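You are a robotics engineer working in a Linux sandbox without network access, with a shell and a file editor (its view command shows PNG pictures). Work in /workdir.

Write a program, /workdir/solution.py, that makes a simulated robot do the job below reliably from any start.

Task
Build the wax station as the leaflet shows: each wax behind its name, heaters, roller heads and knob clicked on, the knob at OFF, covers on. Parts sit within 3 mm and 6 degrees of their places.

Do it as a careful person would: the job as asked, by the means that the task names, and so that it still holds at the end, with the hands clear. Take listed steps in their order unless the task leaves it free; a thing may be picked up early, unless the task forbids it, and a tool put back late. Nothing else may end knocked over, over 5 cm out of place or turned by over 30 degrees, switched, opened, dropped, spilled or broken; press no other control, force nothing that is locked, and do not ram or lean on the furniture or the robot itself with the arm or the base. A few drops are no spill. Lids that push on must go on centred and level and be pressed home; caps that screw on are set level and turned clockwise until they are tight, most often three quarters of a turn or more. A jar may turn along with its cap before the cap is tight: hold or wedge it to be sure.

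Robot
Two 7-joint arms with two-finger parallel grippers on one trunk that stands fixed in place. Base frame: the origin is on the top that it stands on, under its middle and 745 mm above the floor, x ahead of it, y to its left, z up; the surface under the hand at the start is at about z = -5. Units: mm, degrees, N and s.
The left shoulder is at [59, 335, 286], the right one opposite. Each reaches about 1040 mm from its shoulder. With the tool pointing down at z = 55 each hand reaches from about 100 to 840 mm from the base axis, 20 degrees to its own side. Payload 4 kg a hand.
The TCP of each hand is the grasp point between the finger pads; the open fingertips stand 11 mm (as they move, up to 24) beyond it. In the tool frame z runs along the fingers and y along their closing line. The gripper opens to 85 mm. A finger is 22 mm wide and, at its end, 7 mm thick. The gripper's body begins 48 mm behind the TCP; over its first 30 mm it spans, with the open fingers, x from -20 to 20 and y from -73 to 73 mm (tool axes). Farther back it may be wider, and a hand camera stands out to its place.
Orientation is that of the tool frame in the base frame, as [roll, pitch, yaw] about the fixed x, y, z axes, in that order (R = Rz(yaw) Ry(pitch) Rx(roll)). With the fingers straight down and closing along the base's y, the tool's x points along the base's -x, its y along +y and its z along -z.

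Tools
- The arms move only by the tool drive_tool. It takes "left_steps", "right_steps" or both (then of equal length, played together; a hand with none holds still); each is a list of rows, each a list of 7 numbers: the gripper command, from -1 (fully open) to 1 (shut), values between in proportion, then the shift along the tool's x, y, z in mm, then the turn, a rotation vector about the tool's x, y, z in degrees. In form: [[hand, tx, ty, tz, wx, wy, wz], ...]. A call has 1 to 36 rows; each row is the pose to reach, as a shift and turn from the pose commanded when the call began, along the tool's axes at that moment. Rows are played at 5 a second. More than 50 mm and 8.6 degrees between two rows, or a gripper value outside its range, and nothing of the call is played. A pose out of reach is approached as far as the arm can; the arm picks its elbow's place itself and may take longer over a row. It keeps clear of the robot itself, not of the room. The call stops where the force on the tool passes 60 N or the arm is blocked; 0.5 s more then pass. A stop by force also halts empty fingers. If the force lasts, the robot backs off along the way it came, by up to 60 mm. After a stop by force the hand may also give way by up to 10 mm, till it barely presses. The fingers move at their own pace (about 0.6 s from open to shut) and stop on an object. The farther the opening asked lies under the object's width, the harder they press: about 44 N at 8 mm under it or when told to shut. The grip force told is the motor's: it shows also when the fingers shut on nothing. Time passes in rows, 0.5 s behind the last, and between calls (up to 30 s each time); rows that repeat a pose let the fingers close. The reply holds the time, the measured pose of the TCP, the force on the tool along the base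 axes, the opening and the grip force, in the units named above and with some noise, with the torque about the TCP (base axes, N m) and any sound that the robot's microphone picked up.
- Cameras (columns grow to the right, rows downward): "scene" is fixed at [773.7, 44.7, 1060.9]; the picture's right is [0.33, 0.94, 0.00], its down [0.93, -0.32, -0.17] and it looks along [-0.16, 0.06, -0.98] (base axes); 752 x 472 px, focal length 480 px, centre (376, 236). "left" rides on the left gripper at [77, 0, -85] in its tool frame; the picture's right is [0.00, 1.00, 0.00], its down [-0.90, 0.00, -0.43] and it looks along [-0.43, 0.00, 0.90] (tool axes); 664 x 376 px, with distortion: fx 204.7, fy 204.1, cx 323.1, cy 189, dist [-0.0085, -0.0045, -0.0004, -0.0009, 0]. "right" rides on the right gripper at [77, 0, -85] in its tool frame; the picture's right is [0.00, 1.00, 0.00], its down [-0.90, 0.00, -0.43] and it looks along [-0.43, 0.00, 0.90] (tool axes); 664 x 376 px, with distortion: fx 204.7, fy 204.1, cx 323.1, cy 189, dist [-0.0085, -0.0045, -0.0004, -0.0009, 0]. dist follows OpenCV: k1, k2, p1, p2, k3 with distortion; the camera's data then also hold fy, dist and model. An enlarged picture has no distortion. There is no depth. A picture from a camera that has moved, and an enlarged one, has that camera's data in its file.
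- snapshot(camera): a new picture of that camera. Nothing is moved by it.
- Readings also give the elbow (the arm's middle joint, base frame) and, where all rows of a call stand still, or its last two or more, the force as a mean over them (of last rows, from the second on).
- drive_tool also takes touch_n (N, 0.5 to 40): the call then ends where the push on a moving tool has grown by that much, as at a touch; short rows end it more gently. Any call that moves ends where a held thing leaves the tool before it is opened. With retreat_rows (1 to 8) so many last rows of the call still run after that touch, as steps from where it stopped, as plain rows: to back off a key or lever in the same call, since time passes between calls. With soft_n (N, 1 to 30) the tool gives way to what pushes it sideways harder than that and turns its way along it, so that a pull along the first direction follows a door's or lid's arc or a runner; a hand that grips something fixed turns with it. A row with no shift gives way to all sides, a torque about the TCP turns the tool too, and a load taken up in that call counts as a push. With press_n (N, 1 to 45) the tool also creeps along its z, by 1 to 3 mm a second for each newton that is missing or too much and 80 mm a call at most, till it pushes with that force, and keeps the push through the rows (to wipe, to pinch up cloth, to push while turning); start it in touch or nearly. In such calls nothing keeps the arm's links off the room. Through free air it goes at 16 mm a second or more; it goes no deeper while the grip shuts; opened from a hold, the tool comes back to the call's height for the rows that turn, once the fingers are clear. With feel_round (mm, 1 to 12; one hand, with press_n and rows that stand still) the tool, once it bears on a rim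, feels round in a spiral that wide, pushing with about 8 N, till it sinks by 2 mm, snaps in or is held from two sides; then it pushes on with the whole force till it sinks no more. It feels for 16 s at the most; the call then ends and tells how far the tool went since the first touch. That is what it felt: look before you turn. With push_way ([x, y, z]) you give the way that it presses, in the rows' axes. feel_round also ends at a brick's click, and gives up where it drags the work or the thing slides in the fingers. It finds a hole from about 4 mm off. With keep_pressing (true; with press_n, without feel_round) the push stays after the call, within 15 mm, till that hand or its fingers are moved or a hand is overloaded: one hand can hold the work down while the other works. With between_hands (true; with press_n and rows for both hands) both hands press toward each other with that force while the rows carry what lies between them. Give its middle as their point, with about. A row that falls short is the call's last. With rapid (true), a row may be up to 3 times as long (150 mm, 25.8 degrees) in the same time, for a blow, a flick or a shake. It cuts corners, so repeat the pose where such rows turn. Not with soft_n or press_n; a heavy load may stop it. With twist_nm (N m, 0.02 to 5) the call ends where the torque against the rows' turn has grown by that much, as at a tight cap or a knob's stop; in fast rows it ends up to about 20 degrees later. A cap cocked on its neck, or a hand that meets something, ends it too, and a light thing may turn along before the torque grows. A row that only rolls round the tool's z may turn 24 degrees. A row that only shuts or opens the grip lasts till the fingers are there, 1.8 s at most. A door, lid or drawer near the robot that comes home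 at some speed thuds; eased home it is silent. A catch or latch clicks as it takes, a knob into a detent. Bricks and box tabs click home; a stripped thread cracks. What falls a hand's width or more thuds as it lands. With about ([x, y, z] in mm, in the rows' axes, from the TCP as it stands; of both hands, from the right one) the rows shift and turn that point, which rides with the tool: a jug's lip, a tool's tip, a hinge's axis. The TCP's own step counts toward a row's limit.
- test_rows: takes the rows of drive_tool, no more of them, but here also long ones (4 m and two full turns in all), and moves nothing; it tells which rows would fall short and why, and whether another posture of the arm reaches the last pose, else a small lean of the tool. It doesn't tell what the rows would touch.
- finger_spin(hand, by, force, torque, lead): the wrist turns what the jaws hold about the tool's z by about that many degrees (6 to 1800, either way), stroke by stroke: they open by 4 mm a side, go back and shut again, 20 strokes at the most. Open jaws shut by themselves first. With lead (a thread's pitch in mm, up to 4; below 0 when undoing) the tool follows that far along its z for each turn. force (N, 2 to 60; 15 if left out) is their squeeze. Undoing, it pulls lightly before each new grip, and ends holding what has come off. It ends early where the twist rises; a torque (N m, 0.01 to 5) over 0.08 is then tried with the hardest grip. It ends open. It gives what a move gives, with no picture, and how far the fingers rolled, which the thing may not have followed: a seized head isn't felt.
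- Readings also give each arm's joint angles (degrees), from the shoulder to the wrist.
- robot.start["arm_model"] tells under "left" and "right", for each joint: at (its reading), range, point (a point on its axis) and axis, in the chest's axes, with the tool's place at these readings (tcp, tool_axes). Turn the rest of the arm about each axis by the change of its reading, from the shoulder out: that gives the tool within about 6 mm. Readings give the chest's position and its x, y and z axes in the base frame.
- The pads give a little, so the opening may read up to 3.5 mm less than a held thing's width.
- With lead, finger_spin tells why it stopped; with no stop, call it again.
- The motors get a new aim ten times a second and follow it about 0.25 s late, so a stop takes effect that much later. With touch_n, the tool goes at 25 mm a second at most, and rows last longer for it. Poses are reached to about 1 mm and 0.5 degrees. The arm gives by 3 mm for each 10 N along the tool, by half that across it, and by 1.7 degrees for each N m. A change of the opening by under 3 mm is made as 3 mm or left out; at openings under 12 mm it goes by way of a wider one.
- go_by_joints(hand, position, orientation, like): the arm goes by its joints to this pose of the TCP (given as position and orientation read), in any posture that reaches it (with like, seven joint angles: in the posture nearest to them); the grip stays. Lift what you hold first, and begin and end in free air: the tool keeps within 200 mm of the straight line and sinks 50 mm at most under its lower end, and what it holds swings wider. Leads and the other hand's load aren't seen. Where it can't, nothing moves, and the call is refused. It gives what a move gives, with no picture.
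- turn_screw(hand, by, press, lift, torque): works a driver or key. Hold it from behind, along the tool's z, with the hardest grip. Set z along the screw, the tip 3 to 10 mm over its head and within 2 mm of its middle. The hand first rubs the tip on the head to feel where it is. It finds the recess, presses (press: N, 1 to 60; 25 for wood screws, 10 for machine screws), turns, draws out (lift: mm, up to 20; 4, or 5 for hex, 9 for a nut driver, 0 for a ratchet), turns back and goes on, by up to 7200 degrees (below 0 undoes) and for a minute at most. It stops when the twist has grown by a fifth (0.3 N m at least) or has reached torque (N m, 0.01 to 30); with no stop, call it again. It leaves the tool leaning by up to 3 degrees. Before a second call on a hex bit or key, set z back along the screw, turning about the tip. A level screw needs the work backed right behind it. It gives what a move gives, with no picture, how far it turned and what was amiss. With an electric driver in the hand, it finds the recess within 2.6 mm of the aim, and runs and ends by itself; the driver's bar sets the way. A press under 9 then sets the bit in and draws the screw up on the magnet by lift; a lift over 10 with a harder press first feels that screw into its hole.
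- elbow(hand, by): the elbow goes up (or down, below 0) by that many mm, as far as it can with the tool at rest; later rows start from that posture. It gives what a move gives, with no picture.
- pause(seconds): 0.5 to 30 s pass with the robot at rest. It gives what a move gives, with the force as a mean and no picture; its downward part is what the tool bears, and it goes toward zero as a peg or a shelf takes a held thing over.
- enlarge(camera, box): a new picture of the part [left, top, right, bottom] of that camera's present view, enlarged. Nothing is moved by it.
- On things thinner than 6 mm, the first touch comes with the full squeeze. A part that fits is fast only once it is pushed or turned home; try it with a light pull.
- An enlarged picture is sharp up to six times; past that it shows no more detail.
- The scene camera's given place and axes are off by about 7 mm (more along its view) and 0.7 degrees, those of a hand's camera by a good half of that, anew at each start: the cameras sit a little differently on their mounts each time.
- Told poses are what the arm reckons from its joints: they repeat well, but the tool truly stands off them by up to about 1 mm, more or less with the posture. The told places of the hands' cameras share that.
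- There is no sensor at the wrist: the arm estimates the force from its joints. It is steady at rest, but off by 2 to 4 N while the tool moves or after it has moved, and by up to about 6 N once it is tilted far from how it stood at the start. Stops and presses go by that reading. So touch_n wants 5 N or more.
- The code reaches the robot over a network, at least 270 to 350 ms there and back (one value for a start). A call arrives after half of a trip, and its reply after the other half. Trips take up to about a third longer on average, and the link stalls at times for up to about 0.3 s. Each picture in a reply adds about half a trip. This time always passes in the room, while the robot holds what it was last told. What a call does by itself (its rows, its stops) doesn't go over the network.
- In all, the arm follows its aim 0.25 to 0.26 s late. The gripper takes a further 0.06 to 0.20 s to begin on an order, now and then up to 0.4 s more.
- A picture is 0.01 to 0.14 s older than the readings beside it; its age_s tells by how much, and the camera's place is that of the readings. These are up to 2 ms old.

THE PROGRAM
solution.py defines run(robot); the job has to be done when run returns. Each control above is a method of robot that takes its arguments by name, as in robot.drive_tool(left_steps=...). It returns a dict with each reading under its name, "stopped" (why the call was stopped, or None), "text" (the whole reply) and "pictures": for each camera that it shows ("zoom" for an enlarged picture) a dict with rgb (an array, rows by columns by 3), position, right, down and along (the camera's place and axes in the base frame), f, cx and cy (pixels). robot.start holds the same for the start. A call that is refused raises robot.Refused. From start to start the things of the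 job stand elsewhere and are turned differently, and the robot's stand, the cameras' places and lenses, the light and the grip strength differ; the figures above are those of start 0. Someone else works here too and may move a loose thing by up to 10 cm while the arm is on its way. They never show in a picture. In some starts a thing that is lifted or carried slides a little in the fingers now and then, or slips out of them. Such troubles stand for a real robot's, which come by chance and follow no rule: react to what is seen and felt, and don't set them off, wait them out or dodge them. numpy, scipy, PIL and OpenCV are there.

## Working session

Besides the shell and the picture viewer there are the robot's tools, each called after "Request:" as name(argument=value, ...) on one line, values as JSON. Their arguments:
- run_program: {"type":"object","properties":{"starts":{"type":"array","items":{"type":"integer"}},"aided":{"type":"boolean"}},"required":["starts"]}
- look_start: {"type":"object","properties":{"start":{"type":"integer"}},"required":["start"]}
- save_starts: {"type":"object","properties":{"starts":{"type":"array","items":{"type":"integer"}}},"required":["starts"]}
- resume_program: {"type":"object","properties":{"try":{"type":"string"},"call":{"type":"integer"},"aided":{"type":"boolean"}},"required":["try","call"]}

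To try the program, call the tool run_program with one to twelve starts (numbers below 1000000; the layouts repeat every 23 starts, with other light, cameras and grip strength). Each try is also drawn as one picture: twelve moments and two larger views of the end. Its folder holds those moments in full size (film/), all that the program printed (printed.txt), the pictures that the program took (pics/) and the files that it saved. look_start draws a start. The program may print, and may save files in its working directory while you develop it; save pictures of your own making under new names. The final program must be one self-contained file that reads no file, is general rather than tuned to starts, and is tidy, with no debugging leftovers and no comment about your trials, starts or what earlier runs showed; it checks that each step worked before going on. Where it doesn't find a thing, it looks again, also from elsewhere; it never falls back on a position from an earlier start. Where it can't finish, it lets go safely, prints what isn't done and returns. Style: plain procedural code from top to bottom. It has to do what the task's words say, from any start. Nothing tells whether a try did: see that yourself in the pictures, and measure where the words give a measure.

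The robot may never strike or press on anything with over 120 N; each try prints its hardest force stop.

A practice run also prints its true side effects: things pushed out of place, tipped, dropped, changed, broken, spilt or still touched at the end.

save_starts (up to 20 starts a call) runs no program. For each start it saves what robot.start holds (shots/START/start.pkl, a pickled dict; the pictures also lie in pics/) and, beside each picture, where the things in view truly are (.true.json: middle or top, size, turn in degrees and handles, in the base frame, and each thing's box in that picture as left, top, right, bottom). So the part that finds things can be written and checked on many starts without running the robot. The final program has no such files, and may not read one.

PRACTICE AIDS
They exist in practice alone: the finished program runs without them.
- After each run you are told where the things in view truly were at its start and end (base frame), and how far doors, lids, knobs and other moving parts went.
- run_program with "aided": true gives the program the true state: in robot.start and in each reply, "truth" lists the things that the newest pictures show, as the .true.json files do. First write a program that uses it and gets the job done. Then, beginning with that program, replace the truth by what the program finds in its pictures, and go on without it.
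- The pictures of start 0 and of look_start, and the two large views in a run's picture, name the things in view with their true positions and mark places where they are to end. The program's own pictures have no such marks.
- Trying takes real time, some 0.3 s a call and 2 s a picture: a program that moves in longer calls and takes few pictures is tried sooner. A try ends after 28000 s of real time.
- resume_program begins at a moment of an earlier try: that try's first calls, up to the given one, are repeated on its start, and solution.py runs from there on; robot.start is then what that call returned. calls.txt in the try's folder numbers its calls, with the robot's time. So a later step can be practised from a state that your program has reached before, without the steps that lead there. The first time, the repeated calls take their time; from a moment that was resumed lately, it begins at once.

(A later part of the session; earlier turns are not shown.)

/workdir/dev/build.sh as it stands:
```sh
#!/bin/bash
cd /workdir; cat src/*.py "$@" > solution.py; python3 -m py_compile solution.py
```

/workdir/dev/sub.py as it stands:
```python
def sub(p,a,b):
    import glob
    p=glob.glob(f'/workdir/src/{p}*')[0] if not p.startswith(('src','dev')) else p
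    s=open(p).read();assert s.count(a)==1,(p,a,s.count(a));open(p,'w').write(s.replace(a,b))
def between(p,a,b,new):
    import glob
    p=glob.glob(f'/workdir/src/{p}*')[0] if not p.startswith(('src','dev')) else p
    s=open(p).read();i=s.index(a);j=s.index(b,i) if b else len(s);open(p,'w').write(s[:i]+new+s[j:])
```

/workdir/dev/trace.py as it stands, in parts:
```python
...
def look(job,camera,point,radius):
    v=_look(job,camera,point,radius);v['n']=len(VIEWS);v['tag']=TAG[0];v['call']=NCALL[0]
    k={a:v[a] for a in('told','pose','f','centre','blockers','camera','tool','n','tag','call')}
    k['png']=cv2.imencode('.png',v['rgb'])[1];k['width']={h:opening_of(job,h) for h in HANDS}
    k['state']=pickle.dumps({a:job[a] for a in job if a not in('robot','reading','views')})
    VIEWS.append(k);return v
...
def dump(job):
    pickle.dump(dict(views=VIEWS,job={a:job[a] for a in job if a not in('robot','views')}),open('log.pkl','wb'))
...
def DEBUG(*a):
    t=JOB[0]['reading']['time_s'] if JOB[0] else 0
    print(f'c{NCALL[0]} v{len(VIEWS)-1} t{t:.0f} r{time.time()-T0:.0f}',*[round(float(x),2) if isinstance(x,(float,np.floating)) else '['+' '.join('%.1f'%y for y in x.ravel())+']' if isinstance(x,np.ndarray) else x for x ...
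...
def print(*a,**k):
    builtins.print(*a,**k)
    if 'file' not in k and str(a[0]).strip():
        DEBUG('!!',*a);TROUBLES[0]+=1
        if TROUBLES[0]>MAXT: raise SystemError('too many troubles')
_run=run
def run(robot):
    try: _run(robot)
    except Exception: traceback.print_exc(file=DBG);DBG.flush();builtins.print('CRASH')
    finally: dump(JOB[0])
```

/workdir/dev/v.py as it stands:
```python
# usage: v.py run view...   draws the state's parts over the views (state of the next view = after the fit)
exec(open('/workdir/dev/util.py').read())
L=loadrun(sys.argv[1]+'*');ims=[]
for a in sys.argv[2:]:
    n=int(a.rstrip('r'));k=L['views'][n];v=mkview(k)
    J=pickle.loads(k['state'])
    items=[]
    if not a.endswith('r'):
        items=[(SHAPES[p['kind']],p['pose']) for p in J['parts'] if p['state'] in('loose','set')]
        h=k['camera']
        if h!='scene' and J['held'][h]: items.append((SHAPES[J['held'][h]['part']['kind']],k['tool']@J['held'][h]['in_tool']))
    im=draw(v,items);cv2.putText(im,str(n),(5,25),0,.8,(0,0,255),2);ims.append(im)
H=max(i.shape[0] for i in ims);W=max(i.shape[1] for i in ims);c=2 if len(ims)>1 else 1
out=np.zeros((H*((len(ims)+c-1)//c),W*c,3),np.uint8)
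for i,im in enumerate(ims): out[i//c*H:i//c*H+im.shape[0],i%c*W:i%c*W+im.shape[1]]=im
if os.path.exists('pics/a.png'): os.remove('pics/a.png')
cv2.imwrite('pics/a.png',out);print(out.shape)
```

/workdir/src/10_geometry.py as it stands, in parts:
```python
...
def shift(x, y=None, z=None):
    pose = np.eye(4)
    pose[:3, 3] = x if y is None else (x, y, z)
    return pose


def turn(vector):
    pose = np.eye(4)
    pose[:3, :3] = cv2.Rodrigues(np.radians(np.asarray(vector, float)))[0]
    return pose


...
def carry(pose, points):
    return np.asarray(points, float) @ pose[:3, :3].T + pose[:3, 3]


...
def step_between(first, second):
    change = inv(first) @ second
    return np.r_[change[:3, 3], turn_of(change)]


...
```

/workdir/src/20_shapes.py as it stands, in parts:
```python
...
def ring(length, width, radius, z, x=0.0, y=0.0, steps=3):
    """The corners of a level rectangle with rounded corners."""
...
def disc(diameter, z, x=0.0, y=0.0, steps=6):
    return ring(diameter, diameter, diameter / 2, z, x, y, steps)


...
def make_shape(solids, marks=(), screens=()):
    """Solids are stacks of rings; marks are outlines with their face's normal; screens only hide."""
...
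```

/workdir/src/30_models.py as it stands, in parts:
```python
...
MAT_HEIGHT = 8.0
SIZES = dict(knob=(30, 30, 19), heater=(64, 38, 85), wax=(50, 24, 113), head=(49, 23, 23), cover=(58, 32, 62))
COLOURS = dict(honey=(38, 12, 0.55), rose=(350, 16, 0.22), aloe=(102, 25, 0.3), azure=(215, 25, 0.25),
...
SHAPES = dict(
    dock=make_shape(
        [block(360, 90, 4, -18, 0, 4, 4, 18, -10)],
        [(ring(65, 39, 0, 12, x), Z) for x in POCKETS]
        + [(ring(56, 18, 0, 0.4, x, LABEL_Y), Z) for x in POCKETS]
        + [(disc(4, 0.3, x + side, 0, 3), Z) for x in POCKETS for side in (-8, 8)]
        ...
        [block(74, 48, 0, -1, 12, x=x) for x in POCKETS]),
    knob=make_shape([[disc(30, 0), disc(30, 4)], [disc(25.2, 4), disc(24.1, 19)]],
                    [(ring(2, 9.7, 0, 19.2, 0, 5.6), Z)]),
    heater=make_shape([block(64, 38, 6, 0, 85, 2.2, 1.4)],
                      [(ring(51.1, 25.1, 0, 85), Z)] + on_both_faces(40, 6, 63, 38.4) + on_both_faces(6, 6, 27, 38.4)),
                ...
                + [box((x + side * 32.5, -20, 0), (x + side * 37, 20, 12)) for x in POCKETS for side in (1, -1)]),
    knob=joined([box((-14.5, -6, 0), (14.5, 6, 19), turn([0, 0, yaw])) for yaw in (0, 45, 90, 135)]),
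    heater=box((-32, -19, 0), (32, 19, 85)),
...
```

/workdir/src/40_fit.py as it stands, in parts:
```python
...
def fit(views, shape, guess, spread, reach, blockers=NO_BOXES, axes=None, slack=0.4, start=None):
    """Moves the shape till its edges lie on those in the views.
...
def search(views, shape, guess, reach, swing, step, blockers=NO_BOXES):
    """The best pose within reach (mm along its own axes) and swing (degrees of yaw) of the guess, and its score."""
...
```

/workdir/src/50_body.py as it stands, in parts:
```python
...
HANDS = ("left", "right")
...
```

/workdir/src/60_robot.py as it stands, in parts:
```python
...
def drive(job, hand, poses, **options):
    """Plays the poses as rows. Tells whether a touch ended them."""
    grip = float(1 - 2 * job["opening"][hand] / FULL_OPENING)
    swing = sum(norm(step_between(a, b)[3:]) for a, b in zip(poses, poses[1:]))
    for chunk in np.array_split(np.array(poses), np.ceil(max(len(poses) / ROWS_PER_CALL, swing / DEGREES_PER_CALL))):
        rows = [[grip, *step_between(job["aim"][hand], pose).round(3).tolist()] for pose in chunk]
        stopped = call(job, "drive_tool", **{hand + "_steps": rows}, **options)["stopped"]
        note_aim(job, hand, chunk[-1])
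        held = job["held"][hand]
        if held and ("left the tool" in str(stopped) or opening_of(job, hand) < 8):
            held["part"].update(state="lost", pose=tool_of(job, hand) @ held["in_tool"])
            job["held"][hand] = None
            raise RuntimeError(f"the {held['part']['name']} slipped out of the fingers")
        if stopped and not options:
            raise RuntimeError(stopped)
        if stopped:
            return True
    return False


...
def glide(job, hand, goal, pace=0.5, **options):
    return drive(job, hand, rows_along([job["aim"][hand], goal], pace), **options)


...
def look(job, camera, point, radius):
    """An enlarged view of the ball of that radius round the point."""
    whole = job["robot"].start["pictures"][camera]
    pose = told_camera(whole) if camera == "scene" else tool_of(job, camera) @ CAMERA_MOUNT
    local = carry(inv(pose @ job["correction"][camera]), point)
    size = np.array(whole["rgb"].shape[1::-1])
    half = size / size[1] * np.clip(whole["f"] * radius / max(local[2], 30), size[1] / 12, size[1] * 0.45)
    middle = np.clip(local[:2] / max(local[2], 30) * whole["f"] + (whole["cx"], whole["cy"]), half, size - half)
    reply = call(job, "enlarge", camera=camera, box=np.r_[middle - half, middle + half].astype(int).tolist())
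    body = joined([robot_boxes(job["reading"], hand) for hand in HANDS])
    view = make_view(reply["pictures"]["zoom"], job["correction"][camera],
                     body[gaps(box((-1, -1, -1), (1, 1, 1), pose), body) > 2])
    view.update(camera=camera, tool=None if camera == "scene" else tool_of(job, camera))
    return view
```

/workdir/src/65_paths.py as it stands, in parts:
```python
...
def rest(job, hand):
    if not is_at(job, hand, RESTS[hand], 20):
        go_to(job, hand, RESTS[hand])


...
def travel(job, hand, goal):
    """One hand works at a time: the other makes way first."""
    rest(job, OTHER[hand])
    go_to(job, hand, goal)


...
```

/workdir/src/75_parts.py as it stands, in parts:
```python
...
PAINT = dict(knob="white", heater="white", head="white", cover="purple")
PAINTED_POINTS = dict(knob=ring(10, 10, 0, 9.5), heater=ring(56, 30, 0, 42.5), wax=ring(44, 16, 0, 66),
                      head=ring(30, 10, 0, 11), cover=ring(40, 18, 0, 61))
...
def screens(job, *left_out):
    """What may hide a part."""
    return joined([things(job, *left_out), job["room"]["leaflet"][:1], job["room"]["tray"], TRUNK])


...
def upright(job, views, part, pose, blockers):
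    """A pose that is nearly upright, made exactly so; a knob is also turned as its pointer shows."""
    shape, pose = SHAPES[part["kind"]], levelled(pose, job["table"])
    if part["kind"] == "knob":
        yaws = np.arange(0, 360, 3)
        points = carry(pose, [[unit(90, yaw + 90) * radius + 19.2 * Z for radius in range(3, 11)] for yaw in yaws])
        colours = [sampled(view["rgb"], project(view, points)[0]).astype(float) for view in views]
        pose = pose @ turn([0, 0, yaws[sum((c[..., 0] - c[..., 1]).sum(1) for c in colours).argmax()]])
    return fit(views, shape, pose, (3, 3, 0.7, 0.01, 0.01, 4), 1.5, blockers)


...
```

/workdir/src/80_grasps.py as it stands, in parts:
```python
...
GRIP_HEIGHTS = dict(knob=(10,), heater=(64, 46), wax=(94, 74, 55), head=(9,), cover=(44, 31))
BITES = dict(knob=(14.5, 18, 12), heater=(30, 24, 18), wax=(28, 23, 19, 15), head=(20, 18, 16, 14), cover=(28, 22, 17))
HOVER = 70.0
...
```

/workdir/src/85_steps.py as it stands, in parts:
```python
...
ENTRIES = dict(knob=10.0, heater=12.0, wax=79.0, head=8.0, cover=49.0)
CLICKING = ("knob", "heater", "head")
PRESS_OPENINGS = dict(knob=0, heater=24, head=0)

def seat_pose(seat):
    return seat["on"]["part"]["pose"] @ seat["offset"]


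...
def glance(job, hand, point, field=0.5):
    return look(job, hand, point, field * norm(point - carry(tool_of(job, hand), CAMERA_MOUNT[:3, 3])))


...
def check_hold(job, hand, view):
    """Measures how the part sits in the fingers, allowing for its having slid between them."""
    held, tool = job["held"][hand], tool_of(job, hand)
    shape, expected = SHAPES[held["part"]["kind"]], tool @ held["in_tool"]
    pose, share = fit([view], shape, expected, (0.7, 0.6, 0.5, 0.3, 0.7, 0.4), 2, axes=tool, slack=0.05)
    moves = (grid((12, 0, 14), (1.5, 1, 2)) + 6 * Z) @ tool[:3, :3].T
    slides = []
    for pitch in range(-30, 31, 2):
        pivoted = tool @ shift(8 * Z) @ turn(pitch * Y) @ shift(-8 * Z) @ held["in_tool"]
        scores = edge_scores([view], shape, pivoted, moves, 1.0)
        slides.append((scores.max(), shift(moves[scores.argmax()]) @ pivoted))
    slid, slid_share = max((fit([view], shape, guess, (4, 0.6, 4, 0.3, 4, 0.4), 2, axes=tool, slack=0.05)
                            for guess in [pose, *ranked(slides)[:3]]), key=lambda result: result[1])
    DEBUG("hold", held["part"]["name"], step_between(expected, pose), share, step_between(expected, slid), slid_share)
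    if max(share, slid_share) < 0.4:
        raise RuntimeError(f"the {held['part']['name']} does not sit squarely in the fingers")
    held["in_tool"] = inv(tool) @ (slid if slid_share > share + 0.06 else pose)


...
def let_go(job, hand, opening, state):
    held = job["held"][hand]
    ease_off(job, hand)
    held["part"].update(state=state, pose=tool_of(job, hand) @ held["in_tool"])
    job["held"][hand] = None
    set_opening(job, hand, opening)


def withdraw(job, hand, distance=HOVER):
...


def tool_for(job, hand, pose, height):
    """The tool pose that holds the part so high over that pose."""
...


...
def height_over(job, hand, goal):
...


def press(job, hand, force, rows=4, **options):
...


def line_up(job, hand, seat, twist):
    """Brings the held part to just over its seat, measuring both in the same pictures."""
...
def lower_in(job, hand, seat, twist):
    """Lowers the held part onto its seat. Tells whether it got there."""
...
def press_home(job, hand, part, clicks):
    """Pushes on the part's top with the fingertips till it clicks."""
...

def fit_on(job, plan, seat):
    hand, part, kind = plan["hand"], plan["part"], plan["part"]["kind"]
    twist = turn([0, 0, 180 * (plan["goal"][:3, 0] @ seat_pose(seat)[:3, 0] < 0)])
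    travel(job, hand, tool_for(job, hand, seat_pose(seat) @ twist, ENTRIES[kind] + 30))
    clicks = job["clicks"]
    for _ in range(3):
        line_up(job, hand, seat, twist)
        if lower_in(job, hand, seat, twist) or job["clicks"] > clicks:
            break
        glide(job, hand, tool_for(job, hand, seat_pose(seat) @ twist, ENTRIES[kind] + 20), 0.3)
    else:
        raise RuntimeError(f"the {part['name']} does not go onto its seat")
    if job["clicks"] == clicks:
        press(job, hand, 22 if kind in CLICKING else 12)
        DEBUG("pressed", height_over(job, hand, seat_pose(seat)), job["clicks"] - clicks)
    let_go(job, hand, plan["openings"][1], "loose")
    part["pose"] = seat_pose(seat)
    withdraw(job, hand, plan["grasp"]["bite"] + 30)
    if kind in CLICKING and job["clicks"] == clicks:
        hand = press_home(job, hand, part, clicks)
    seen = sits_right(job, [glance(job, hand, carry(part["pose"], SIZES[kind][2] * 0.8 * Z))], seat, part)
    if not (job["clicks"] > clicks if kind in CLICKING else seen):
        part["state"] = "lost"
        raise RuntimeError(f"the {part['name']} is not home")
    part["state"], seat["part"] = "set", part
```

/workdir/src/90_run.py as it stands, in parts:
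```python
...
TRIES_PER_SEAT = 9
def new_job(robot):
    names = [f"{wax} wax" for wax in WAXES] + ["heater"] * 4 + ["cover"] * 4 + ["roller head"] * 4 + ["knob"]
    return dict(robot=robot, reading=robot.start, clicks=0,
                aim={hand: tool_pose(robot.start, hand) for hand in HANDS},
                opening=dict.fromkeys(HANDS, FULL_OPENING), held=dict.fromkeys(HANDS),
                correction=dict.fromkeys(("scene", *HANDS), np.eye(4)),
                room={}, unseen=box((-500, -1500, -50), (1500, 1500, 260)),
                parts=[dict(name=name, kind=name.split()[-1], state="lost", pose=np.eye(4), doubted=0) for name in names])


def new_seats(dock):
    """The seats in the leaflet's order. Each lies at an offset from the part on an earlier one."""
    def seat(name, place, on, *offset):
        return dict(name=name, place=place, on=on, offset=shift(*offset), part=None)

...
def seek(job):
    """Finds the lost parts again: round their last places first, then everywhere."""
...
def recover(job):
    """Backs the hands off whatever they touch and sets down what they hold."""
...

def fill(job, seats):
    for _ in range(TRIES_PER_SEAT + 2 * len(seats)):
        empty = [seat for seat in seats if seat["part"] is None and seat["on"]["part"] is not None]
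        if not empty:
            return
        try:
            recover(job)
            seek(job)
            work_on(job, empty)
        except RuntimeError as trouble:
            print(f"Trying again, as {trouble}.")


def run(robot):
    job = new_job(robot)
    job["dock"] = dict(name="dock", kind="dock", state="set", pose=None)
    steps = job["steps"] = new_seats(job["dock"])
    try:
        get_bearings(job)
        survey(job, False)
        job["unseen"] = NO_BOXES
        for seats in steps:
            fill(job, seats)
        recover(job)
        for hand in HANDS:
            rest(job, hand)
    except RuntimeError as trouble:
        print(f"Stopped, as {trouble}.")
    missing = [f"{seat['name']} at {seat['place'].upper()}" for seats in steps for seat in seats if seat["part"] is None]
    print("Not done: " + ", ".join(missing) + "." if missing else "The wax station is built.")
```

View /workdir/pics/a.png

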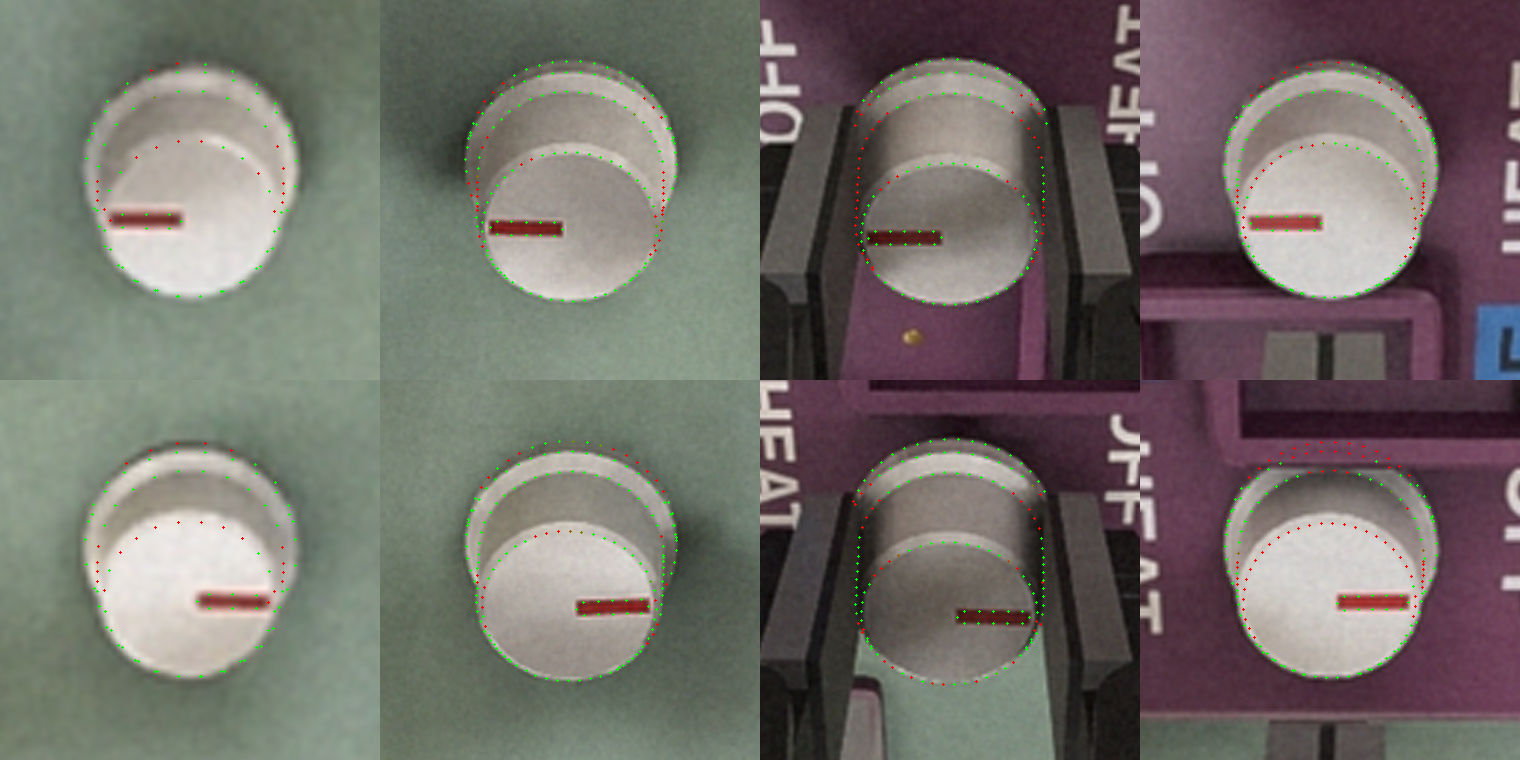

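```bash
cd /workdir && python3 - <<'E'
exec(open('dev/sub.py').read())
between('30','    knob=make_shape(','    heater=make_shape','''    knob=make_shape([[disc(30, 0), disc(30, 3.8), disc(26, 6)],
                     [disc(26, 6), disc(24.3, 18.4), disc(23.6, 19.4), disc(22.4, 19.9), disc(21, 20)]],
                    [(ring(2, 9.3, 0, 20.3, 0, 5.6), Z)]),
''')
sub('30','knob=(30, 30, 19)','knob=(30, 30, 20)')
sub('30','(14.5, 6, 19)','(14.5, 6, 20)')
sub('75','19.2 * Z','20.3 * Z')
sub('75','knob=ring(10, 10, 0, 9.5)','knob=ring(10, 10, 0, 10)')
sub('80','knob=(14.5, 18, 12)','knob=(14, 18, 12)')
sub('60','''        if stopped and not options:''','''        if "left the tool" in str(stopped):
            return False
        if stopped and not options:''')
sub('60','''    whole = job["robot"].start["pictures"][camera]
''','''    whole = job["cameras"][camera]
''')
sub('90','reading=robot.start, clicks=0,','reading=robot.start, cameras=robot.start["pictures"], clicks=0,')
sub('90','offset=shift(*offset), part=None)','offset=shift(*offset), part=None, done=False)')
sub('85','''PRESS_OPENINGS =''','''PUSHES = dict(knob=(22,), heater=(24, 36), wax=(10,), head=(20, 32), cover=(12,))
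PRESS_OPENINGS =''')
sub('85','(0.7, 0.6, 0.5, 0.3, 0.7, 0.4), 2','(0.7, 0.6, 0.5, 0.3, 0.7, spin), 2')
sub('85','(4, 0.6, 4, 0.3, 4, 0.4), 2','(4, 0.6, 4, 0.3, 4, spin), 2')
sub('85','''    pose, share = fit([view], shape, expected,''','''    spin = 3 if held["part"]["kind"] == "knob" else 0.4
    pose, share = fit([view], shape, expected,''')
between('85','def fit_on',None,'''def fit_on(job, plan, seat):
    hand, part, kind = plan["hand"], plan["part"], plan["part"]["kind"]
    twist = turn([0, 0, 180 * (plan["goal"][:3, 0] @ seat_pose(seat)[:3, 0] < 0)])
    travel(job, hand, tool_for(job, hand, seat_pose(seat) @ twist, ENTRIES[kind] + 30))
    clicks = job["clicks"]
    for _ in range(3):
        line_up(job, hand, seat, twist)
        if lower_in(job, hand, seat, twist) or job["clicks"] > clicks:
            break
        glide(job, hand, tool_for(job, hand, seat_pose(seat) @ twist, ENTRIES[kind] + 20), 0.3)
    else:
        raise RuntimeError(f"the {part['name']} does not go onto its seat")
    for force in PUSHES[kind]:
        if job["clicks"] == clicks:
            press(job, hand, force)
            DEBUG("pressed", force, height_over(job, hand, seat_pose(seat)), job["clicks"] - clicks)
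    let_go(job, hand, plan["openings"][1], "set")
    part["pose"] = seat_pose(seat)
    seat.update(part=part, clicks=clicks, hand=hand)
    withdraw(job, hand, plan["grasp"]["bite"] + 30)


def secure(job, seat):
    """Presses a part that was just put on its seat home if it has not clicked yet, and checks it."""
    part, kind = seat["part"], seat["part"]["kind"]
    if kind in CLICKING and job["clicks"] == seat["clicks"]:
        seat["hand"] = press_home(job, seat["hand"], part, seat["clicks"])
    seen = sits_right(job, [glance(job, seat["hand"], carry(part["pose"], SIZES[kind][2] * 0.8 * Z))], seat, part)
    if not (job["clicks"] > seat["clicks"] if kind in CLICKING else seen):
        part["state"], seat["part"] = "lost", None
        raise RuntimeError(f"the {part['name']} is not home")
    seat["done"] = True
''')
between('90','def fill','def run','''def fill(job, seats):
    for _ in range(TRIES_PER_SEAT + 3 * len(seats)):
        undone = [seat for seat in seats if not seat["done"] and seat["on"]["part"] is not None]
        if not undone:
            return
        try:
            recover(job)
            if begun := [seat for seat in undone if seat["part"] is not None]:
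                secure(job, begun[0])
            else:
                seek(job)
                work_on(job, undone)
        except RuntimeError as trouble:
            print(f"Trying again, as {trouble}.")


''')
sub('90','for seat in seats if seat["part"] is None]','for seat in seats if not seat["done"]]')
s=open('dev/trace.py').read()
s=s.replace("not in('robot','reading','views')","not in('robot','reading','views','cameras')")
s=s.replace("_run=run\n",'''_work_on=work_on
def work_on(job,seats):
    pickle.dump({a:job[a] for a in job if a!='robot'},open(f'state{NCALL[0]}.pkl','wb'));return _work_on(job,seats)
RESUME=None
def resumed(robot):
    job=JOB[0]=pickle.load(open('/workdir/runs/%s/state%d.pkl'%RESUME,'rb'));job['robot']=robot;NCALL[0]=RESUME[1]
    for a,b in zip(sum(job['steps'],[]),sum(new_seats(job['dock']),[])): a['offset']=b['offset']
    for seats in job['steps']: fill(job,seats)
    recover(job)
    for hand in HANDS: rest(job,hand)
_run=run
''').replace("try: _run(robot)","try: (resumed if RESUME else _run)(robot)")
open('dev/trace.py','w').write(s)
E
cat > dev/x_opt.py <<'E'
OVERSHOOT=14;SEATED=8;MAXT=3
_sr=sits_right
def sits_right(job,views,seat,part):
    r=_sr(job,views,seat,part)
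    goal=seat_pose(seat);g=search(views,SHAPES[part['kind']],goal,(2,2,14),0,.7,screens(job,part))[0]
    p,q=fit(views,SHAPES[part['kind']],g,(2,2,2,1,1,4),1.5,screens(job,part),slack=.05)
    DEBUG('wide',step_between(goal,p),q)
    if part['kind']=='wax': part['pose']=goal@shift(0,0,step_between(goal,p)[2])
    return True
E
dev/build.sh dev/trace.py dev/x_opt.py; tail -3 runs/012_start2/calls.txt
```

```text
223 452.6 s drive_tool
224 454.1 s drive_tool
225 455.6 s drive_tool
```

Request:
run_program(starts=[2])

```text
start 2: the program ran to its end; ended at 754 s after 379 calls; force stops 0; side effects: none; picture: runs/013_start2/film.png
truly, at the start (base frame, mm): honey wax cartridge middle [333.0, 317.0, 52.0], turned -15.0 degrees; roller cover middle [627.0, 175.0, 35.0], turned 84.0 degrees; rose wax cartridge middle [414.0, 114.0, 60.0], turned 156.0 degrees; roller cover middle [636.0, 267.0, 35.0], turned 84.0 degrees; aloe wax cartridge middle [439.0, 201.0, 60.0], turned 106.0 degrees; roller cover middle [562.0, 182.0, 35.0], turned 84.0 degrees; azure wax cartridge middle [493.0, 300.0, 60.0], turned -58.0 degrees; roller cover middle [571.0, 273.0, 35.0], turned 84.0 degrees; cartridge heater middle [442.0, -298.0, 46.0], turned 84.0 degrees; roller head middle [576.0, -312.0, 15.0], turned 84.0 degrees; cartridge heater middle [432.0, -390.0, 46.0], turned 84.0 degrees; roller head middle [567.0, -404.0, 15.0], turned 84.0 degrees; cartridge heater middle [367.0, -291.0, 46.0], turned 84.0 degrees; roller head middle [511.0, -306.0, 15.0], turned 84.0 degrees; cartridge heater middle [358.0, -382.0, 46.0], turned 84.0 degrees; roller head middle [496.0, -379.0, 15.0], turned -103.0 degrees
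truly, at the end (base frame, mm): honey wax cartridge middle [484.0, -189.0, 92.0], turned 84.0 degrees; roller cover middle [627.0, 175.0, 35.0], turned 84.0 degrees; rose wax cartridge middle [492.0, -113.0, 92.0], turned 84.0 degrees; roller cover middle [637.0, 267.0, 35.0], turned 84.0 degrees; aloe wax cartridge middle [500.0, -37.0, 92.0], turned 84.0 degrees; roller cover middle [562.0, 182.0, 35.0], turned 84.0 degrees; azure wax cartridge middle [508.0, 39.0, 92.0], turned -96.0 degrees; roller cover middle [572.0, 274.0, 35.0], turned 84.0 degrees; cartridge heater middle [507.0, 38.0, 66.0], turned 84.0 degrees; roller head middle [531.0, -353.0, 15.0], turned 80.0 degrees; cartridge heater middle [500.0, -38.0, 66.0], turned 84.0 degrees; roller head middle [500.0, -37.0, 152.0], turned 84.0 degrees; cartridge heater middle [492.0, -113.0, 66.0], turned 84.0 degrees; roller head middle [508.0, 39.0, 152.0], turned 84.0 degrees; cartridge heater middle [484.0, -189.0, 66.0], turned 84.0 degrees; roller head middle [496.0, -379.0, 15.0], turned -103.0 degrees
Trying again, as the heater slipped out of the fingers.
Trying again, as something was moved.
Trying again, as something was moved.
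Trying again, as the roller head is not where it was.
CRASH
```

```bash
cd /workdir && d=$(ls -d runs/*/ | tail -1); cat $d/debug.txt | cut -c1-170 | tail -n +18 | grep -v " check \| dock "
```

```text
c96 v26 t199 r176 cover 1 [626.1 175.7 34.2] 0.14 0.95 0.75
c96 v26 t199 r177 PLAN fit knob off left 26.91 [50, 50] 14 [0.0 0.0 180.0]
c105 v29 t233 r203 hold knob [0.2 0.0 -0.0 0.0 0.0 0.2] 0.58 [0.2 0.0 -0.1 -0.0 -0.7 -0.4] 0.59
c107 v30 t235 r207 hold knob [-0.3 0.0 0.3 -0.0 -0.1 -0.1] 0.65 [-0.1 0.0 0.5 -0.0 -0.2 -0.4] 0.66
c108 v30 t238 r210 touch 2.09
c109 v30 t240 r214 pressed 22 1.89 0
c115 v30 t249 r227 top touch [0.2 -0.1 -1.9 0.0 -0.2 -0.1]
c116 v30 t251 r232 top press 30 [0.4 0.0 -0.6 -0.3 -0.1 0.2] 1
c120 v31 t255 r241 sits knob [0.5 -0.3 0.8 0.1 0.2 -0.6] 0.86
c120 v31 t255 r241 wide [0.4 -0.2 1.0 0.1 0.3 -0.7] 0.86
c120 v31 t255 r242 PLAN fit heater azure right 12.19 [58, 58] 30 [0.0 0.0 0.0]
c132 v34 t283 r273 hold heater [-0.7 0.1 0.2 0.6 0.0 -0.1] 0.83 [-0.8 0.4 0.3 0.8 0.0 -0.1] 0.84
c134 v35 t285 r276 hold heater [0.3 0.6 0.2 0.1 0.2 0.0] 0.87 [0.3 0.6 0.2 0.1 0.2 0.0] 0.87
c135 v35 t288 r281 touch 1.91
c136 v35 t290 r286 pressed 24 0.82 1
c141 v36 t295 r296 sits heater [-0.2 -0.3 0.8 0.2 -0.2 -0.1] 0.92
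c141 v36 t295 r296 wide [0.0 0.0 0.9 0.2 -0.2 -0.1] 0.91
c141 v36 t295 r297 PLAN fit heater aloe right 13.05 [58, 58] 30 [0.0 0.0 0.0]
c151 v39 t315 r323 hold heater [0.1 -0.1 0.9 0.4 0.1 0.3] 0.83 [-0.0 0.1 1.0 0.5 0.0 0.4] 0.83
c153 v40 t317 r326 hold heater [-0.1 -0.0 0.1 0.1 0.0 0.1] 0.84 [-0.2 -0.0 0.1 0.1 0.0 0.1] 0.84
c154 v40 t320 r331 touch 2.0
c155 v40 t322 r335 pressed 24 0.9 1
c159 v41 t327 r344 sits heater [-0.1 0.0 0.4 0.2 -0.2 -0.1] 0.98
c159 v41 t327 r344 wide [0.1 0.3 0.4 0.2 -0.2 -0.1] 0.98
c159 v41 t327 r344 PLAN fit heater rose right 20.83 [58, 58] 30 [0.0 0.0 0.0]
c170 v44 t347 r370 hold heater [-0.1 -0.5 -0.0 0.2 -0.4 -0.1] 0.28 [1.2 -0.3 -11.3 -0.3 0.0 -0.2] 0.85
c172 v45 t349 r373 hold heater [0.4 -0.5 0.0 -0.1 -0.1 -0.0] 0.85 [0.5 -0.5 0.0 -0.1 -0.1 -0.0] 0.85
c173 v45 t352 r378 touch 1.98
c174 v45 t353 r382 pressed 24 1.88 0
c175 v45 t355 r387 pressed 36 0.48 1
c180 v46 t361 r398 sits heater [-0.1 -0.2 0.3 0.2 -0.1 0.1] 0.97
c180 v46 t361 r398 wide [0.1 0.1 0.3 0.2 -0.1 0.1] 0.97
c180 v46 t361 r398 PLAN fit heater honey right 21.83 [58, 58] 30 [0.0 0.0 0.0]
c188 v48 t376 r416 !! Trying again, as the heater slipped out of the fingers.
c199 v53 t394 r437 heater 0 [421.9 -283.8 45.3] 0.14 1.17 0.95
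c199 v53 t394 r437 PLAN fit heater honey right 14.5 [58, 58] 30 [0.0 0.0 0.0]
c211 v56 t418 r467 hold heater [-0.2 0.5 0.2 0.3 -0.2 -0.2] 0.82 [-0.2 0.5 0.3 0.3 -0.2 -0.2] 0.82
c213 v57 t421 r471 hold heater [0.1 -0.3 0.5 0.2 0.0 0.1] 0.85 [0.0 -0.3 0.6 0.2 0.0 0.1] 0.85
c214 v57 t424 r475 touch 2.19
c215 v57 t425 r479 pressed 24 1.59 0
c216 v57 t427 r484 pressed 36 0.78 1
c221 v58 t433 r496 sits heater [-0.2 0.0 0.4 0.1 -0.1 -0.1] 0.99
c221 v58 t433 r496 wide [-0.1 0.2 0.4 0.1 -0.1 -0.1] 0.99
c221 v58 t433 r497 PLAN fit aloe wax aloe left 16.12 [44, 44] 28 [0.0 0.0 0.0]
c228 v59 t452 r514 neighbour cover 0.87 [3.8 3.2 -4.9]
c228 v59 t452 r514 neighbour cover 0.84 [4.4 1.2 -6.1]
c228 v59 t452 r514 !! Trying again, as something was moved.
c237 v64 t464 r527 neighbour cover 0.87 [-1.8 -3.6 -4.8]
c237 v64 t464 r528 cover 0 [635.7 267.1 33.9] 0.14 1.11 0.87
c237 v64 t464 r528 cover 0 [571.1 274.0 34.3] 1.59 1.02 0.82
c237 v64 t464 r528 cover 0 [626.1 175.7 33.8] 0.14 0.96 0.72
c237 v64 t464 r530 PLAN fit aloe wax aloe left 16.12 [44, 44] 28 [0.0 0.0 0.0]
c239 v65 t474 r536 neighbour cover 0.85 [3.7 3.0 -5.0]
c239 v65 t474 r536 neighbour cover 0.82 [4.4 1.3 -6.0]
c239 v65 t474 r536 !! Trying again, as something was moved.
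c248 v70 t487 r549 cover 0 [635.7 267.0 34.1] 0.14 1.09 0.85
c248 v70 t487 r550 cover 0 [626.3 175.7 34.0] 0.14 0.95 0.71
c248 v70 t487 r551 PLAN fit aloe wax aloe left 16.12 [44, 44] 28 [0.0 0.0 0.0]
c258 v73 t510 r572 hold aloe wax [-0.2 0.1 -0.2 0.2 -0.1 -0.0] 0.78 [-0.1 0.1 -0.4 0.2 -0.0 -0.0] 0.77
c258 v73 t510 r572 seat heater [0.1 -0.3 -0.0 0.0 -0.0 0.1] 0.95
c260 v74 t513 r576 hold aloe wax [0.0 0.2 0.3 0.2 0.1 -0.0] 0.72 [-0.1 0.2 0.6 0.2 0.1 -0.0] 0.73
c260 v74 t513 r576 seat heater [-0.2 0.1 -0.0 0.0 -0.0 -0.0] 1.0
c261 v74 t518 r588 touch 5.46
c262 v74 t520 r592 pressed 10 5.36 0
c266 v75 t525 r601 sits aloe wax [0.3 -0.3 4.2 -0.0 -0.5 0.1] 0.83
c266 v75 t525 r601 wide [-1.3 0.3 6.4 0.2 0.3 -0.2] 0.87
c266 v75 t525 r602 PLAN fit rose wax rose left 16.54 [44, 44] 28 [0.0 0.0 0.0]
c275 v78 t543 r624 hold rose wax [1.1 -0.0 0.0 0.0 -0.4 -0.0] 0.67 [1.3 -0.0 -0.1 0.0 -0.5 -0.1] 0.67
c275 v78 t543 r624 seat heater [0.0 -0.4 -0.0 0.0 -0.0 0.2] 0.93
c277 v79 t545 r627 hold rose wax [-0.3 0.3 0.0 0.1 -0.1 -0.1] 0.76 [-0.3 0.3 0.0 0.1 -0.1 -0.1] 0.77
c277 v79 t545 r627 seat heater [-0.0 0.1 -0.0 0.0 -0.0 0.0] 0.94
c278 v79 t551 r638 touch 5.4
c279 v79 t553 r642 pressed 10 5.4 0
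c282 v80 t557 r649 sits rose wax [0.5 -0.5 4.2 0.1 -0.5 0.3] 0.82
c282 v80 t557 r649 wide [-0.0 -0.2 5.8 0.1 -0.1 -0.0] 0.84
c282 v80 t557 r650 PLAN fit azure wax azure left 17.12 [44, 44] 28 [0.0 0.0 0.0]
c291 v83 t574 r667 hold azure wax [-0.1 -0.0 0.5 0.3 0.3 -0.1] 0.71 [-0.3 0.0 1.1 0.4 0.1 -0.2] 0.74
c291 v83 t574 r667 seat heater [0.1 -0.4 0.0 0.0 -0.0 0.0] 0.97
c293 v84 t576 r671 hold azure wax [-0.0 0.6 0.2 0.1 -0.1 -0.2] 0.67 [-0.1 0.8 0.3 0.3 -0.2 -0.3] 0.7
c293 v84 t576 r671 seat heater [-0.1 0.1 0.0 0.0 -0.0 0.0] 0.94
c294 v84 t582 r685 touch 5.86
c295 v84 t584 r689 pressed 10 5.86 0
c299 v85 t589 r700 sits azure wax [-1.6 0.2 1.7 0.2 -0.4 -0.9] 0.64
c299 v85 t589 r700 wide [0.5 0.4 5.2 0.1 -0.1 -0.1] 0.93
c299 v85 t589 r700 PLAN fit honey wax honey left 27.21 [44, 44] 28 [0.0 -8.0 0.0]
c311 v88 t612 r726 hold honey wax [0.2 -0.0 -0.3 0.1 -0.2 0.0] 0.7 [0.6 -0.0 -0.8 0.2 -0.1 0.1] 0.76
c311 v88 t612 r726 seat heater [-0.3 -0.3 0.1 0.0 -0.0 0.1] 0.96
c313 v89 t614 r729 hold honey wax [0.0 -0.3 -0.0 0.1 0.1 0.1] 0.81 [0.0 -0.3 -0.0 0.1 0.1 0.1] 0.81
c313 v89 t614 r729 seat heater [-0.1 0.1 0.1 0.0 -0.0 -0.0] 0.92
c314 v89 t620 r744 touch 5.95
c315 v89 t622 r749 pressed 10 5.95 0
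c319 v90 t627 r758 sits honey wax [0.9 0.1 2.5 0.3 0.2 0.1] 0.59
c319 v90 t627 r758 wide [0.1 0.2 6.2 0.1 -0.1 0.2] 0.74
c319 v90 t627 r758 PLAN fit roller head azure right 27.24 [43, 43] 18 [0.0 0.0 0.0]
c333 v93 t658 r792 hold roller head [-0.5 0.0 -0.0 -0.0 -0.1 -0.1] 0.46 [-0.8 0.1 0.4 0.0 0.3 -0.1] 0.46
c333 v93 t658 r792 seat azure wax [0.2 0.7 0.0 -0.0 0.0 -0.2] 0.67
c335 v94 t660 r799 hold roller head [0.2 -0.3 0.1 0.0 0.1 -0.0] 0.52 [-0.1 -0.3 0.3 -0.0 0.9 -0.0] 0.52
c335 v94 t660 r799 seat azure wax [0.2 0.0 0.0 -0.0 0.0 -0.0] 0.72
c336 v94 t662 r804 touch 8.46
c337 v94 t680 r858 felt [-0.7 -0.6 7.3 -0.2 -0.4 0.3]
c338 v94 t682 r863 pressed 20 6.86 0
c339 v94 t683 r868 pressed 32 5.16 0
c345 v94 t693 r884 top touch [-1.3 -0.2 -5.5 -0.4 -0.1 0.1]
c346 v94 t695 r889 top press 30 [-1.4 -3.5 -3.0 0.7 -0.4 0.1] 0
c347 v94 t697 r894 top press 45 [-1.6 -1.7 -1.0 0.8 -0.4 0.1] 1
c352 v95 t702 r909 sits roller head [1.0 -1.2 0.9 0.0 0.0 -1.5] 0.55
c352 v95 t702 r909 wide [1.0 -1.6 0.9 -0.3 -0.1 0.1] 0.59
c352 v95 t702 r909 PLAN fit roller head aloe right 28.45 [43, 43] 18 [0.0 0.0 180.0]
c363 v98 t726 r937 hold roller head [-0.1 0.2 0.0 0.0 -0.1 0.1] 0.63 [-0.1 0.2 0.0 0.0 -0.3 0.1] 0.63
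c363 v98 t726 r937 seat aloe wax [-0.1 -0.3 -0.0 0.0 -0.0 -0.1] 0.6
c365 v99 t728 r943 hold roller head [0.5 0.1 -0.0 0.0 0.0 0.1] 0.67 [0.7 0.1 0.2 0.0 -0.2 0.1] 0.66
c365 v99 t728 r943 seat aloe wax [-0.1 -0.0 -0.0 0.0 -0.0 -0.0] 0.61
c366 v99 t731 r948 touch 5.54
c367 v99 t733 r953 pressed 20 3.94 0
c368 v99 t734 r958 pressed 32 -0.76 1
c373 v100 t741 r971 sits roller head [0.4 0.5 -0.4 -0.0 0.0 -0.3] 0.59
c373 v100 t741 r971 wide [0.1 0.4 -0.9 -0.0 0.1 -0.4] 0.59
c373 v100 t741 r971 PLAN fit roller head rose right 28.59 [43, 43] 18 [0.0 0.0 0.0]
c379 v102 t753 r981 !! Trying again, as the roller head is not where it was.
Traceback (most recent call last):
  File "solution.py", line 1676, in fill
    work_on(job, undone)
    ~~~~~~~^^^^^^^^^^^^^
  File "solution.py", line 1737, in work_on
    pickle.dump({a:job[a] for a in job if a!='robot'},open(f'state{NCALL[0]}.pkl','wb'));return _work_on(job,seats)
                                                                                                ~~~~~~~~^^^^^^^^^^^
  File "solution.py", line 1639, in work_on
    pick_up(job, plan)
    ~~~~~~~^^^^^^^^^^^
  File "solution.py", line 1392, in pick_up
    check_part(job, views, part)
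    ~~~~~~~~~~^^^^^^^^^^^^^^^^^^
  File "solution.py", line 1322, in check_part
    raise RuntimeError(f"the {part['name']} is not where it was")
RuntimeError: the roller head is not where it was

During handling of the above exception, another exception occurred:

Traceback (most recent call last):
  File "solution.py", line 1747, in run
    try: (resumed if RESUME else _run)(robot)
         ~~~~~~~~~~~~~~~~~~~~~~~~~~~~~^^^^^^^
  File "solution.py", line 1690, in run
    fill(job, seats)
    ~~~~^^^^^^^^^^^^
  File "solution.py", line 1678, in fill
    print(f"Trying again, as {trouble}.")
    ~~~~~^^^^^^^^^^^^^^^^^^^^^^^^^^^^^^^^
  File "solution.py", line 1734, in print
    if TROUBLES[0]>MAXT: raise SystemError('too many troubles')
                         ^^^^^^^^^^^^^^^^^^^^^^^^^^^^^^^^^^^^^^
SystemError: too many troubles
```

```bash
cd /workdir && python3 dev/v.py 013 59 94 95 99r 101 102; sed -n '186,189p;334,352p;365,379p' runs/013_start2/mycalls.txt | cut -c1-250
```

```text
(1131, 1328, 3)
186 372.3 drive_tool right 2 {} [358.4, -381.7, 79.7] [-179.9, -0.3, -96.1] F [-0.9, -0.2, -0.5] w 38.1 j [-6, 23, 5, 131, -4, 26, -82] 
187 373.9 drive_tool right 4 {'touch_n': 10} [358.8, -381.5, 91.6] [-179.9, -0.3, -96.1] F [0.1, -0.1, -3.2] w 38.1 j [-6, 21, 5, 130, -3, 28, -83] 
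188 376.4 drive_tool right 12 {} [445.7, -246.0, 170.8] [180.0, -0.4, -96.1] F [0.2, -0.4, 0.9] w 20.0 j [16, 21, 5, 108, -2, 51, -106] {'stopped': 'stopped in row 9 (right hand): the held thing left the tool; the commanded pose is now the measured o
189 379.7 drive_tool right 10 {} [431.7, -323.8, 211.4] [-161.9, 19.7, -44.8] F [1.6, 1.1, 0.9] w 85.3 j [-38, 23, -25, 106, -18, 61, -24] 
334 659.9 drive_tool right 4 {} [506.6, 38.7, 182.5] [-179.9, 0.0, -96.0] F [1.7, 0.0, -0.4] w 22.7 j [48, 42, 16, 68, -12, 71, -128] 
335 enlarge {'camera': 'right', 'box': [100, 88, 534, 335]} view 94
336 662.4 drive_tool right 8 {'touch_n': 7.0} [506.9, 39.4, 176.1] [-179.7, 0.2, -96.0] F [1.4, 0.2, -1.0] w 22.7 j [48, 43, 16, 69, -12, 70, -128] {'stopped': "stopped in row 5 (right hand): the force on the tool changed by as much as was asked; the
337 679.9 drive_tool right 2 {'press_n': 12, 'push_way': [0.0034, 0.0028, 1.0], 'feel_round': 3} [506.7, 38.1, 174.9] [-179.7, 0.4, -95.7] F [3.7, 3.0, 5.7] w 22.7 j [48, 43, 17, 69, -12, 69, -127] {'the right tool went since the first touch': [0.1, 
338 681.5 drive_tool right 4 {'press_n': 20, 'push_way': [0.0069, 0.0028, 1.0]} [506.9, 38.5, 174.5] [-179.5, 0.6, -96.6] F [-0.5, 0.3, 19.7] w 22.7 j [48, 42, 17, 70, -12, 69, -128] 
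339 683.2 drive_tool right 4 {'press_n': 32, 'push_way': [0.0103, 0.0063, 0.9999]} [507.9, 38.4, 172.8] [-179.3, 0.8, -96.6] F [-2.7, -1.9, 30.0] w 22.7 j [48, 42, 17, 70, -12, 68, -128] 
340 684.7 drive_tool right 3 {} [507.9, 38.4, 172.7] [-179.3, 0.8, -96.7] F [1.4, 1.5, 14.8] w 22.7 j [48, 42, 17, 70, -12, 68, -128] 
341 685.9 drive_tool right 2 {} [507.1, 38.5, 172.8] [-179.5, 0.7, -96.7] F [2.2, 2.5, 8.1] w 22.7 j [48, 43, 17, 70, -12, 68, -128] 
342 687.8 drive_tool right 2 {} [506.9, 38.4, 172.8] [-179.5, 0.7, -96.7] F [1.7, 0.1, 0.5] w 42.9 j [48, 42, 17, 70, -12, 68, -128] 
343 689.4 drive_tool right 4 {} [506.1, 35.3, 215.1] [-179.6, 0.0, -96.7] F [2.4, 0.8, -0.9] w 42.9 j [48, 40, 18, 66, -11, 75, -128] 
344 691.1 drive_tool right 2 {} [506.1, 39.6, 203.7] [179.7, 0.1, -96.2] F [1.7, 0.4, -0.7] w 0.0 j [48, 42, 17, 65, -12, 75, -128] 
345 693.1 drive_tool right 7 {'touch_n': 7.0} [506.7, 39.7, 191.5] [179.7, 0.1, -96.2] F [-0.5, 1.1, 2.1] w 0.0 j [48, 42, 17, 67, -12, 73, -128] {'stopped': "stopped in row 6 (right hand): the force on the tool changed by as much as was asked; the c
346 695.0 drive_tool right 5 {'press_n': 30, 'push_way': [0.0016, -0.0077, 1.0]} [510.0, 39.5, 189.0] [-179.2, 0.4, -96.2] F [-2.5, -2.2, 27.3] w 0.0 j [48, 42, 17, 68, -12, 71, -128] 
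347 696.8 drive_tool right 5 {'press_n': 45, 'push_way': [0.0069, 0.0115, 0.9999]} [508.3, 39.9, 187.0] [-179.1, 0.4, -96.2] F [-7.8, -5.0, 43.3] w 0.0 j [48, 42, 17, 68, -12, 71, -128] {'heard': 'snap'}
348 698.3 drive_tool right 3 {} [507.9, 40.0, 186.9] [-179.4, 0.3, -96.2] F [-2.3, -1.0, 22.0] w 0.0 j [48, 42, 17, 68, -12, 71, -128] 
349 699.5 drive_tool right 2 {} [507.8, 40.0, 187.1] [-179.6, 0.2, -96.2] F [0.4, 1.0, 11.4] w 0.0 j [48, 42, 17, 68, -12, 71, -128] 
350 700.6 drive_tool right 1 {} [507.5, 40.1, 187.4] [-179.7, 0.2, -96.2] F [1.0, 2.1, 5.4] w 0.0 j [48, 42, 17, 67, -12, 72, -128] 
351 702.2 drive_tool right 4 {} [506.7, 38.6, 228.4] [-179.9, -0.1, -96.2] F [0.1, 0.8, -1.2] w 0.0 j [48, 41, 18, 63, -12, 78, -128] 
352 enlarge {'camera': 'right', 'box': [139, 82, 498, 285]} view 95
365 enlarge {'camera': 'right', 'box': [99, 89, 534, 335]} view 99
366 730.9 drive_tool right 8 {'touch_n': 7.0} [500.1, -36.9, 175.5] [179.9, 0.0, 83.7] F [0.5, -1.2, -0.3] w 22.7 j [34, 36, 0, 81, 0, 63, 50] {'stopped': "stopped in row 5 (right hand): the force on the tool changed by as much as was asked; the comm
367 732.6 drive_tool right 4 {'press_n': 20, 'push_way': [0.0001, 0.0007, 1.0]} [500.7, -37.3, 173.9] [179.5, -0.2, 83.7] F [-4.2, -4.3, 18.6] w 22.7 j [34, 36, 0, 81, 0, 62, 50] 
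368 734.2 drive_tool right 4 {'press_n': 32, 'push_way': [-0.0034, -0.0063, 1.0]} [500.7, -37.0, 169.2] [179.5, -0.3, 83.7] F [-7.5, -6.0, 31.3] w 22.7 j [34, 36, 0, 82, 0, 62, 50] {'heard': 'snap'}
369 735.6 drive_tool right 3 {} [500.6, -36.9, 169.2] [179.4, -0.3, 83.7] F [-2.4, -2.7, 13.1] w 22.7 j [34, 36, 0, 82, 0, 62, 50] 
370 736.9 drive_tool right 2 {} [500.6, -36.9, 169.2] [179.5, -0.3, 83.7] F [-0.7, -1.3, 6.5] w 22.7 j [34, 36, 0, 82, 0, 62, 50] 
371 739.0 drive_tool right 2 {} [500.6, -36.9, 169.2] [179.5, -0.3, 83.7] F [0.2, -0.6, 0.9] w 42.9 j [33, 36, 0, 82, 0, 62, 50] 
372 740.7 drive_tool right 4 {} [499.7, -37.3, 214.0] [179.9, 0.0, 83.7] F [0.5, -0.4, -1.8] w 42.9 j [33, 34, 0, 77, 0, 69, 50] 
373 enlarge {'camera': 'right', 'box': [138, 90, 497, 294]} view 100
374 745.2 drive_tool right 14 {} [536.4, -169.6, 169.0] [180.0, 0.0, -2.9] F [0.4, 0.3, -0.8] w 42.9 j [32, 34, 22, 88, -14, 61, -10] 
375 748.8 drive_tool right 14 {} [576.1, -312.0, 102.2] [180.0, 0.0, -95.9] F [0.0, 2.0, -0.6] w 42.9 j [27, 45, 43, 90, -34, 59, -70] 
376 751.2 go_by_joints right 0 {'position': [575.9254179979699, -311.73919691717043, 102.4630311912751], 'orientation': [-179.89438800493917, 0.004891229210669154, -95.93902971527909], 'like': [9.369536259860453, 41.59156985496647, 12.7, 89.007474269
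377 enlarge {'camera': 'right', 'box': [31, 14, 606, 340]} view 101
378 753.4 drive_tool right 4 {} [576.7, -311.3, 62.6] [-179.8, 0.2, -96.2] F [0.4, -0.9, 0.2] w 42.9 j [10, 44, 12, 91, -12, 46, -88] 
379 enlarge {'camera': 'right', 'box': [138, 95, 498, 298]} view 102
```

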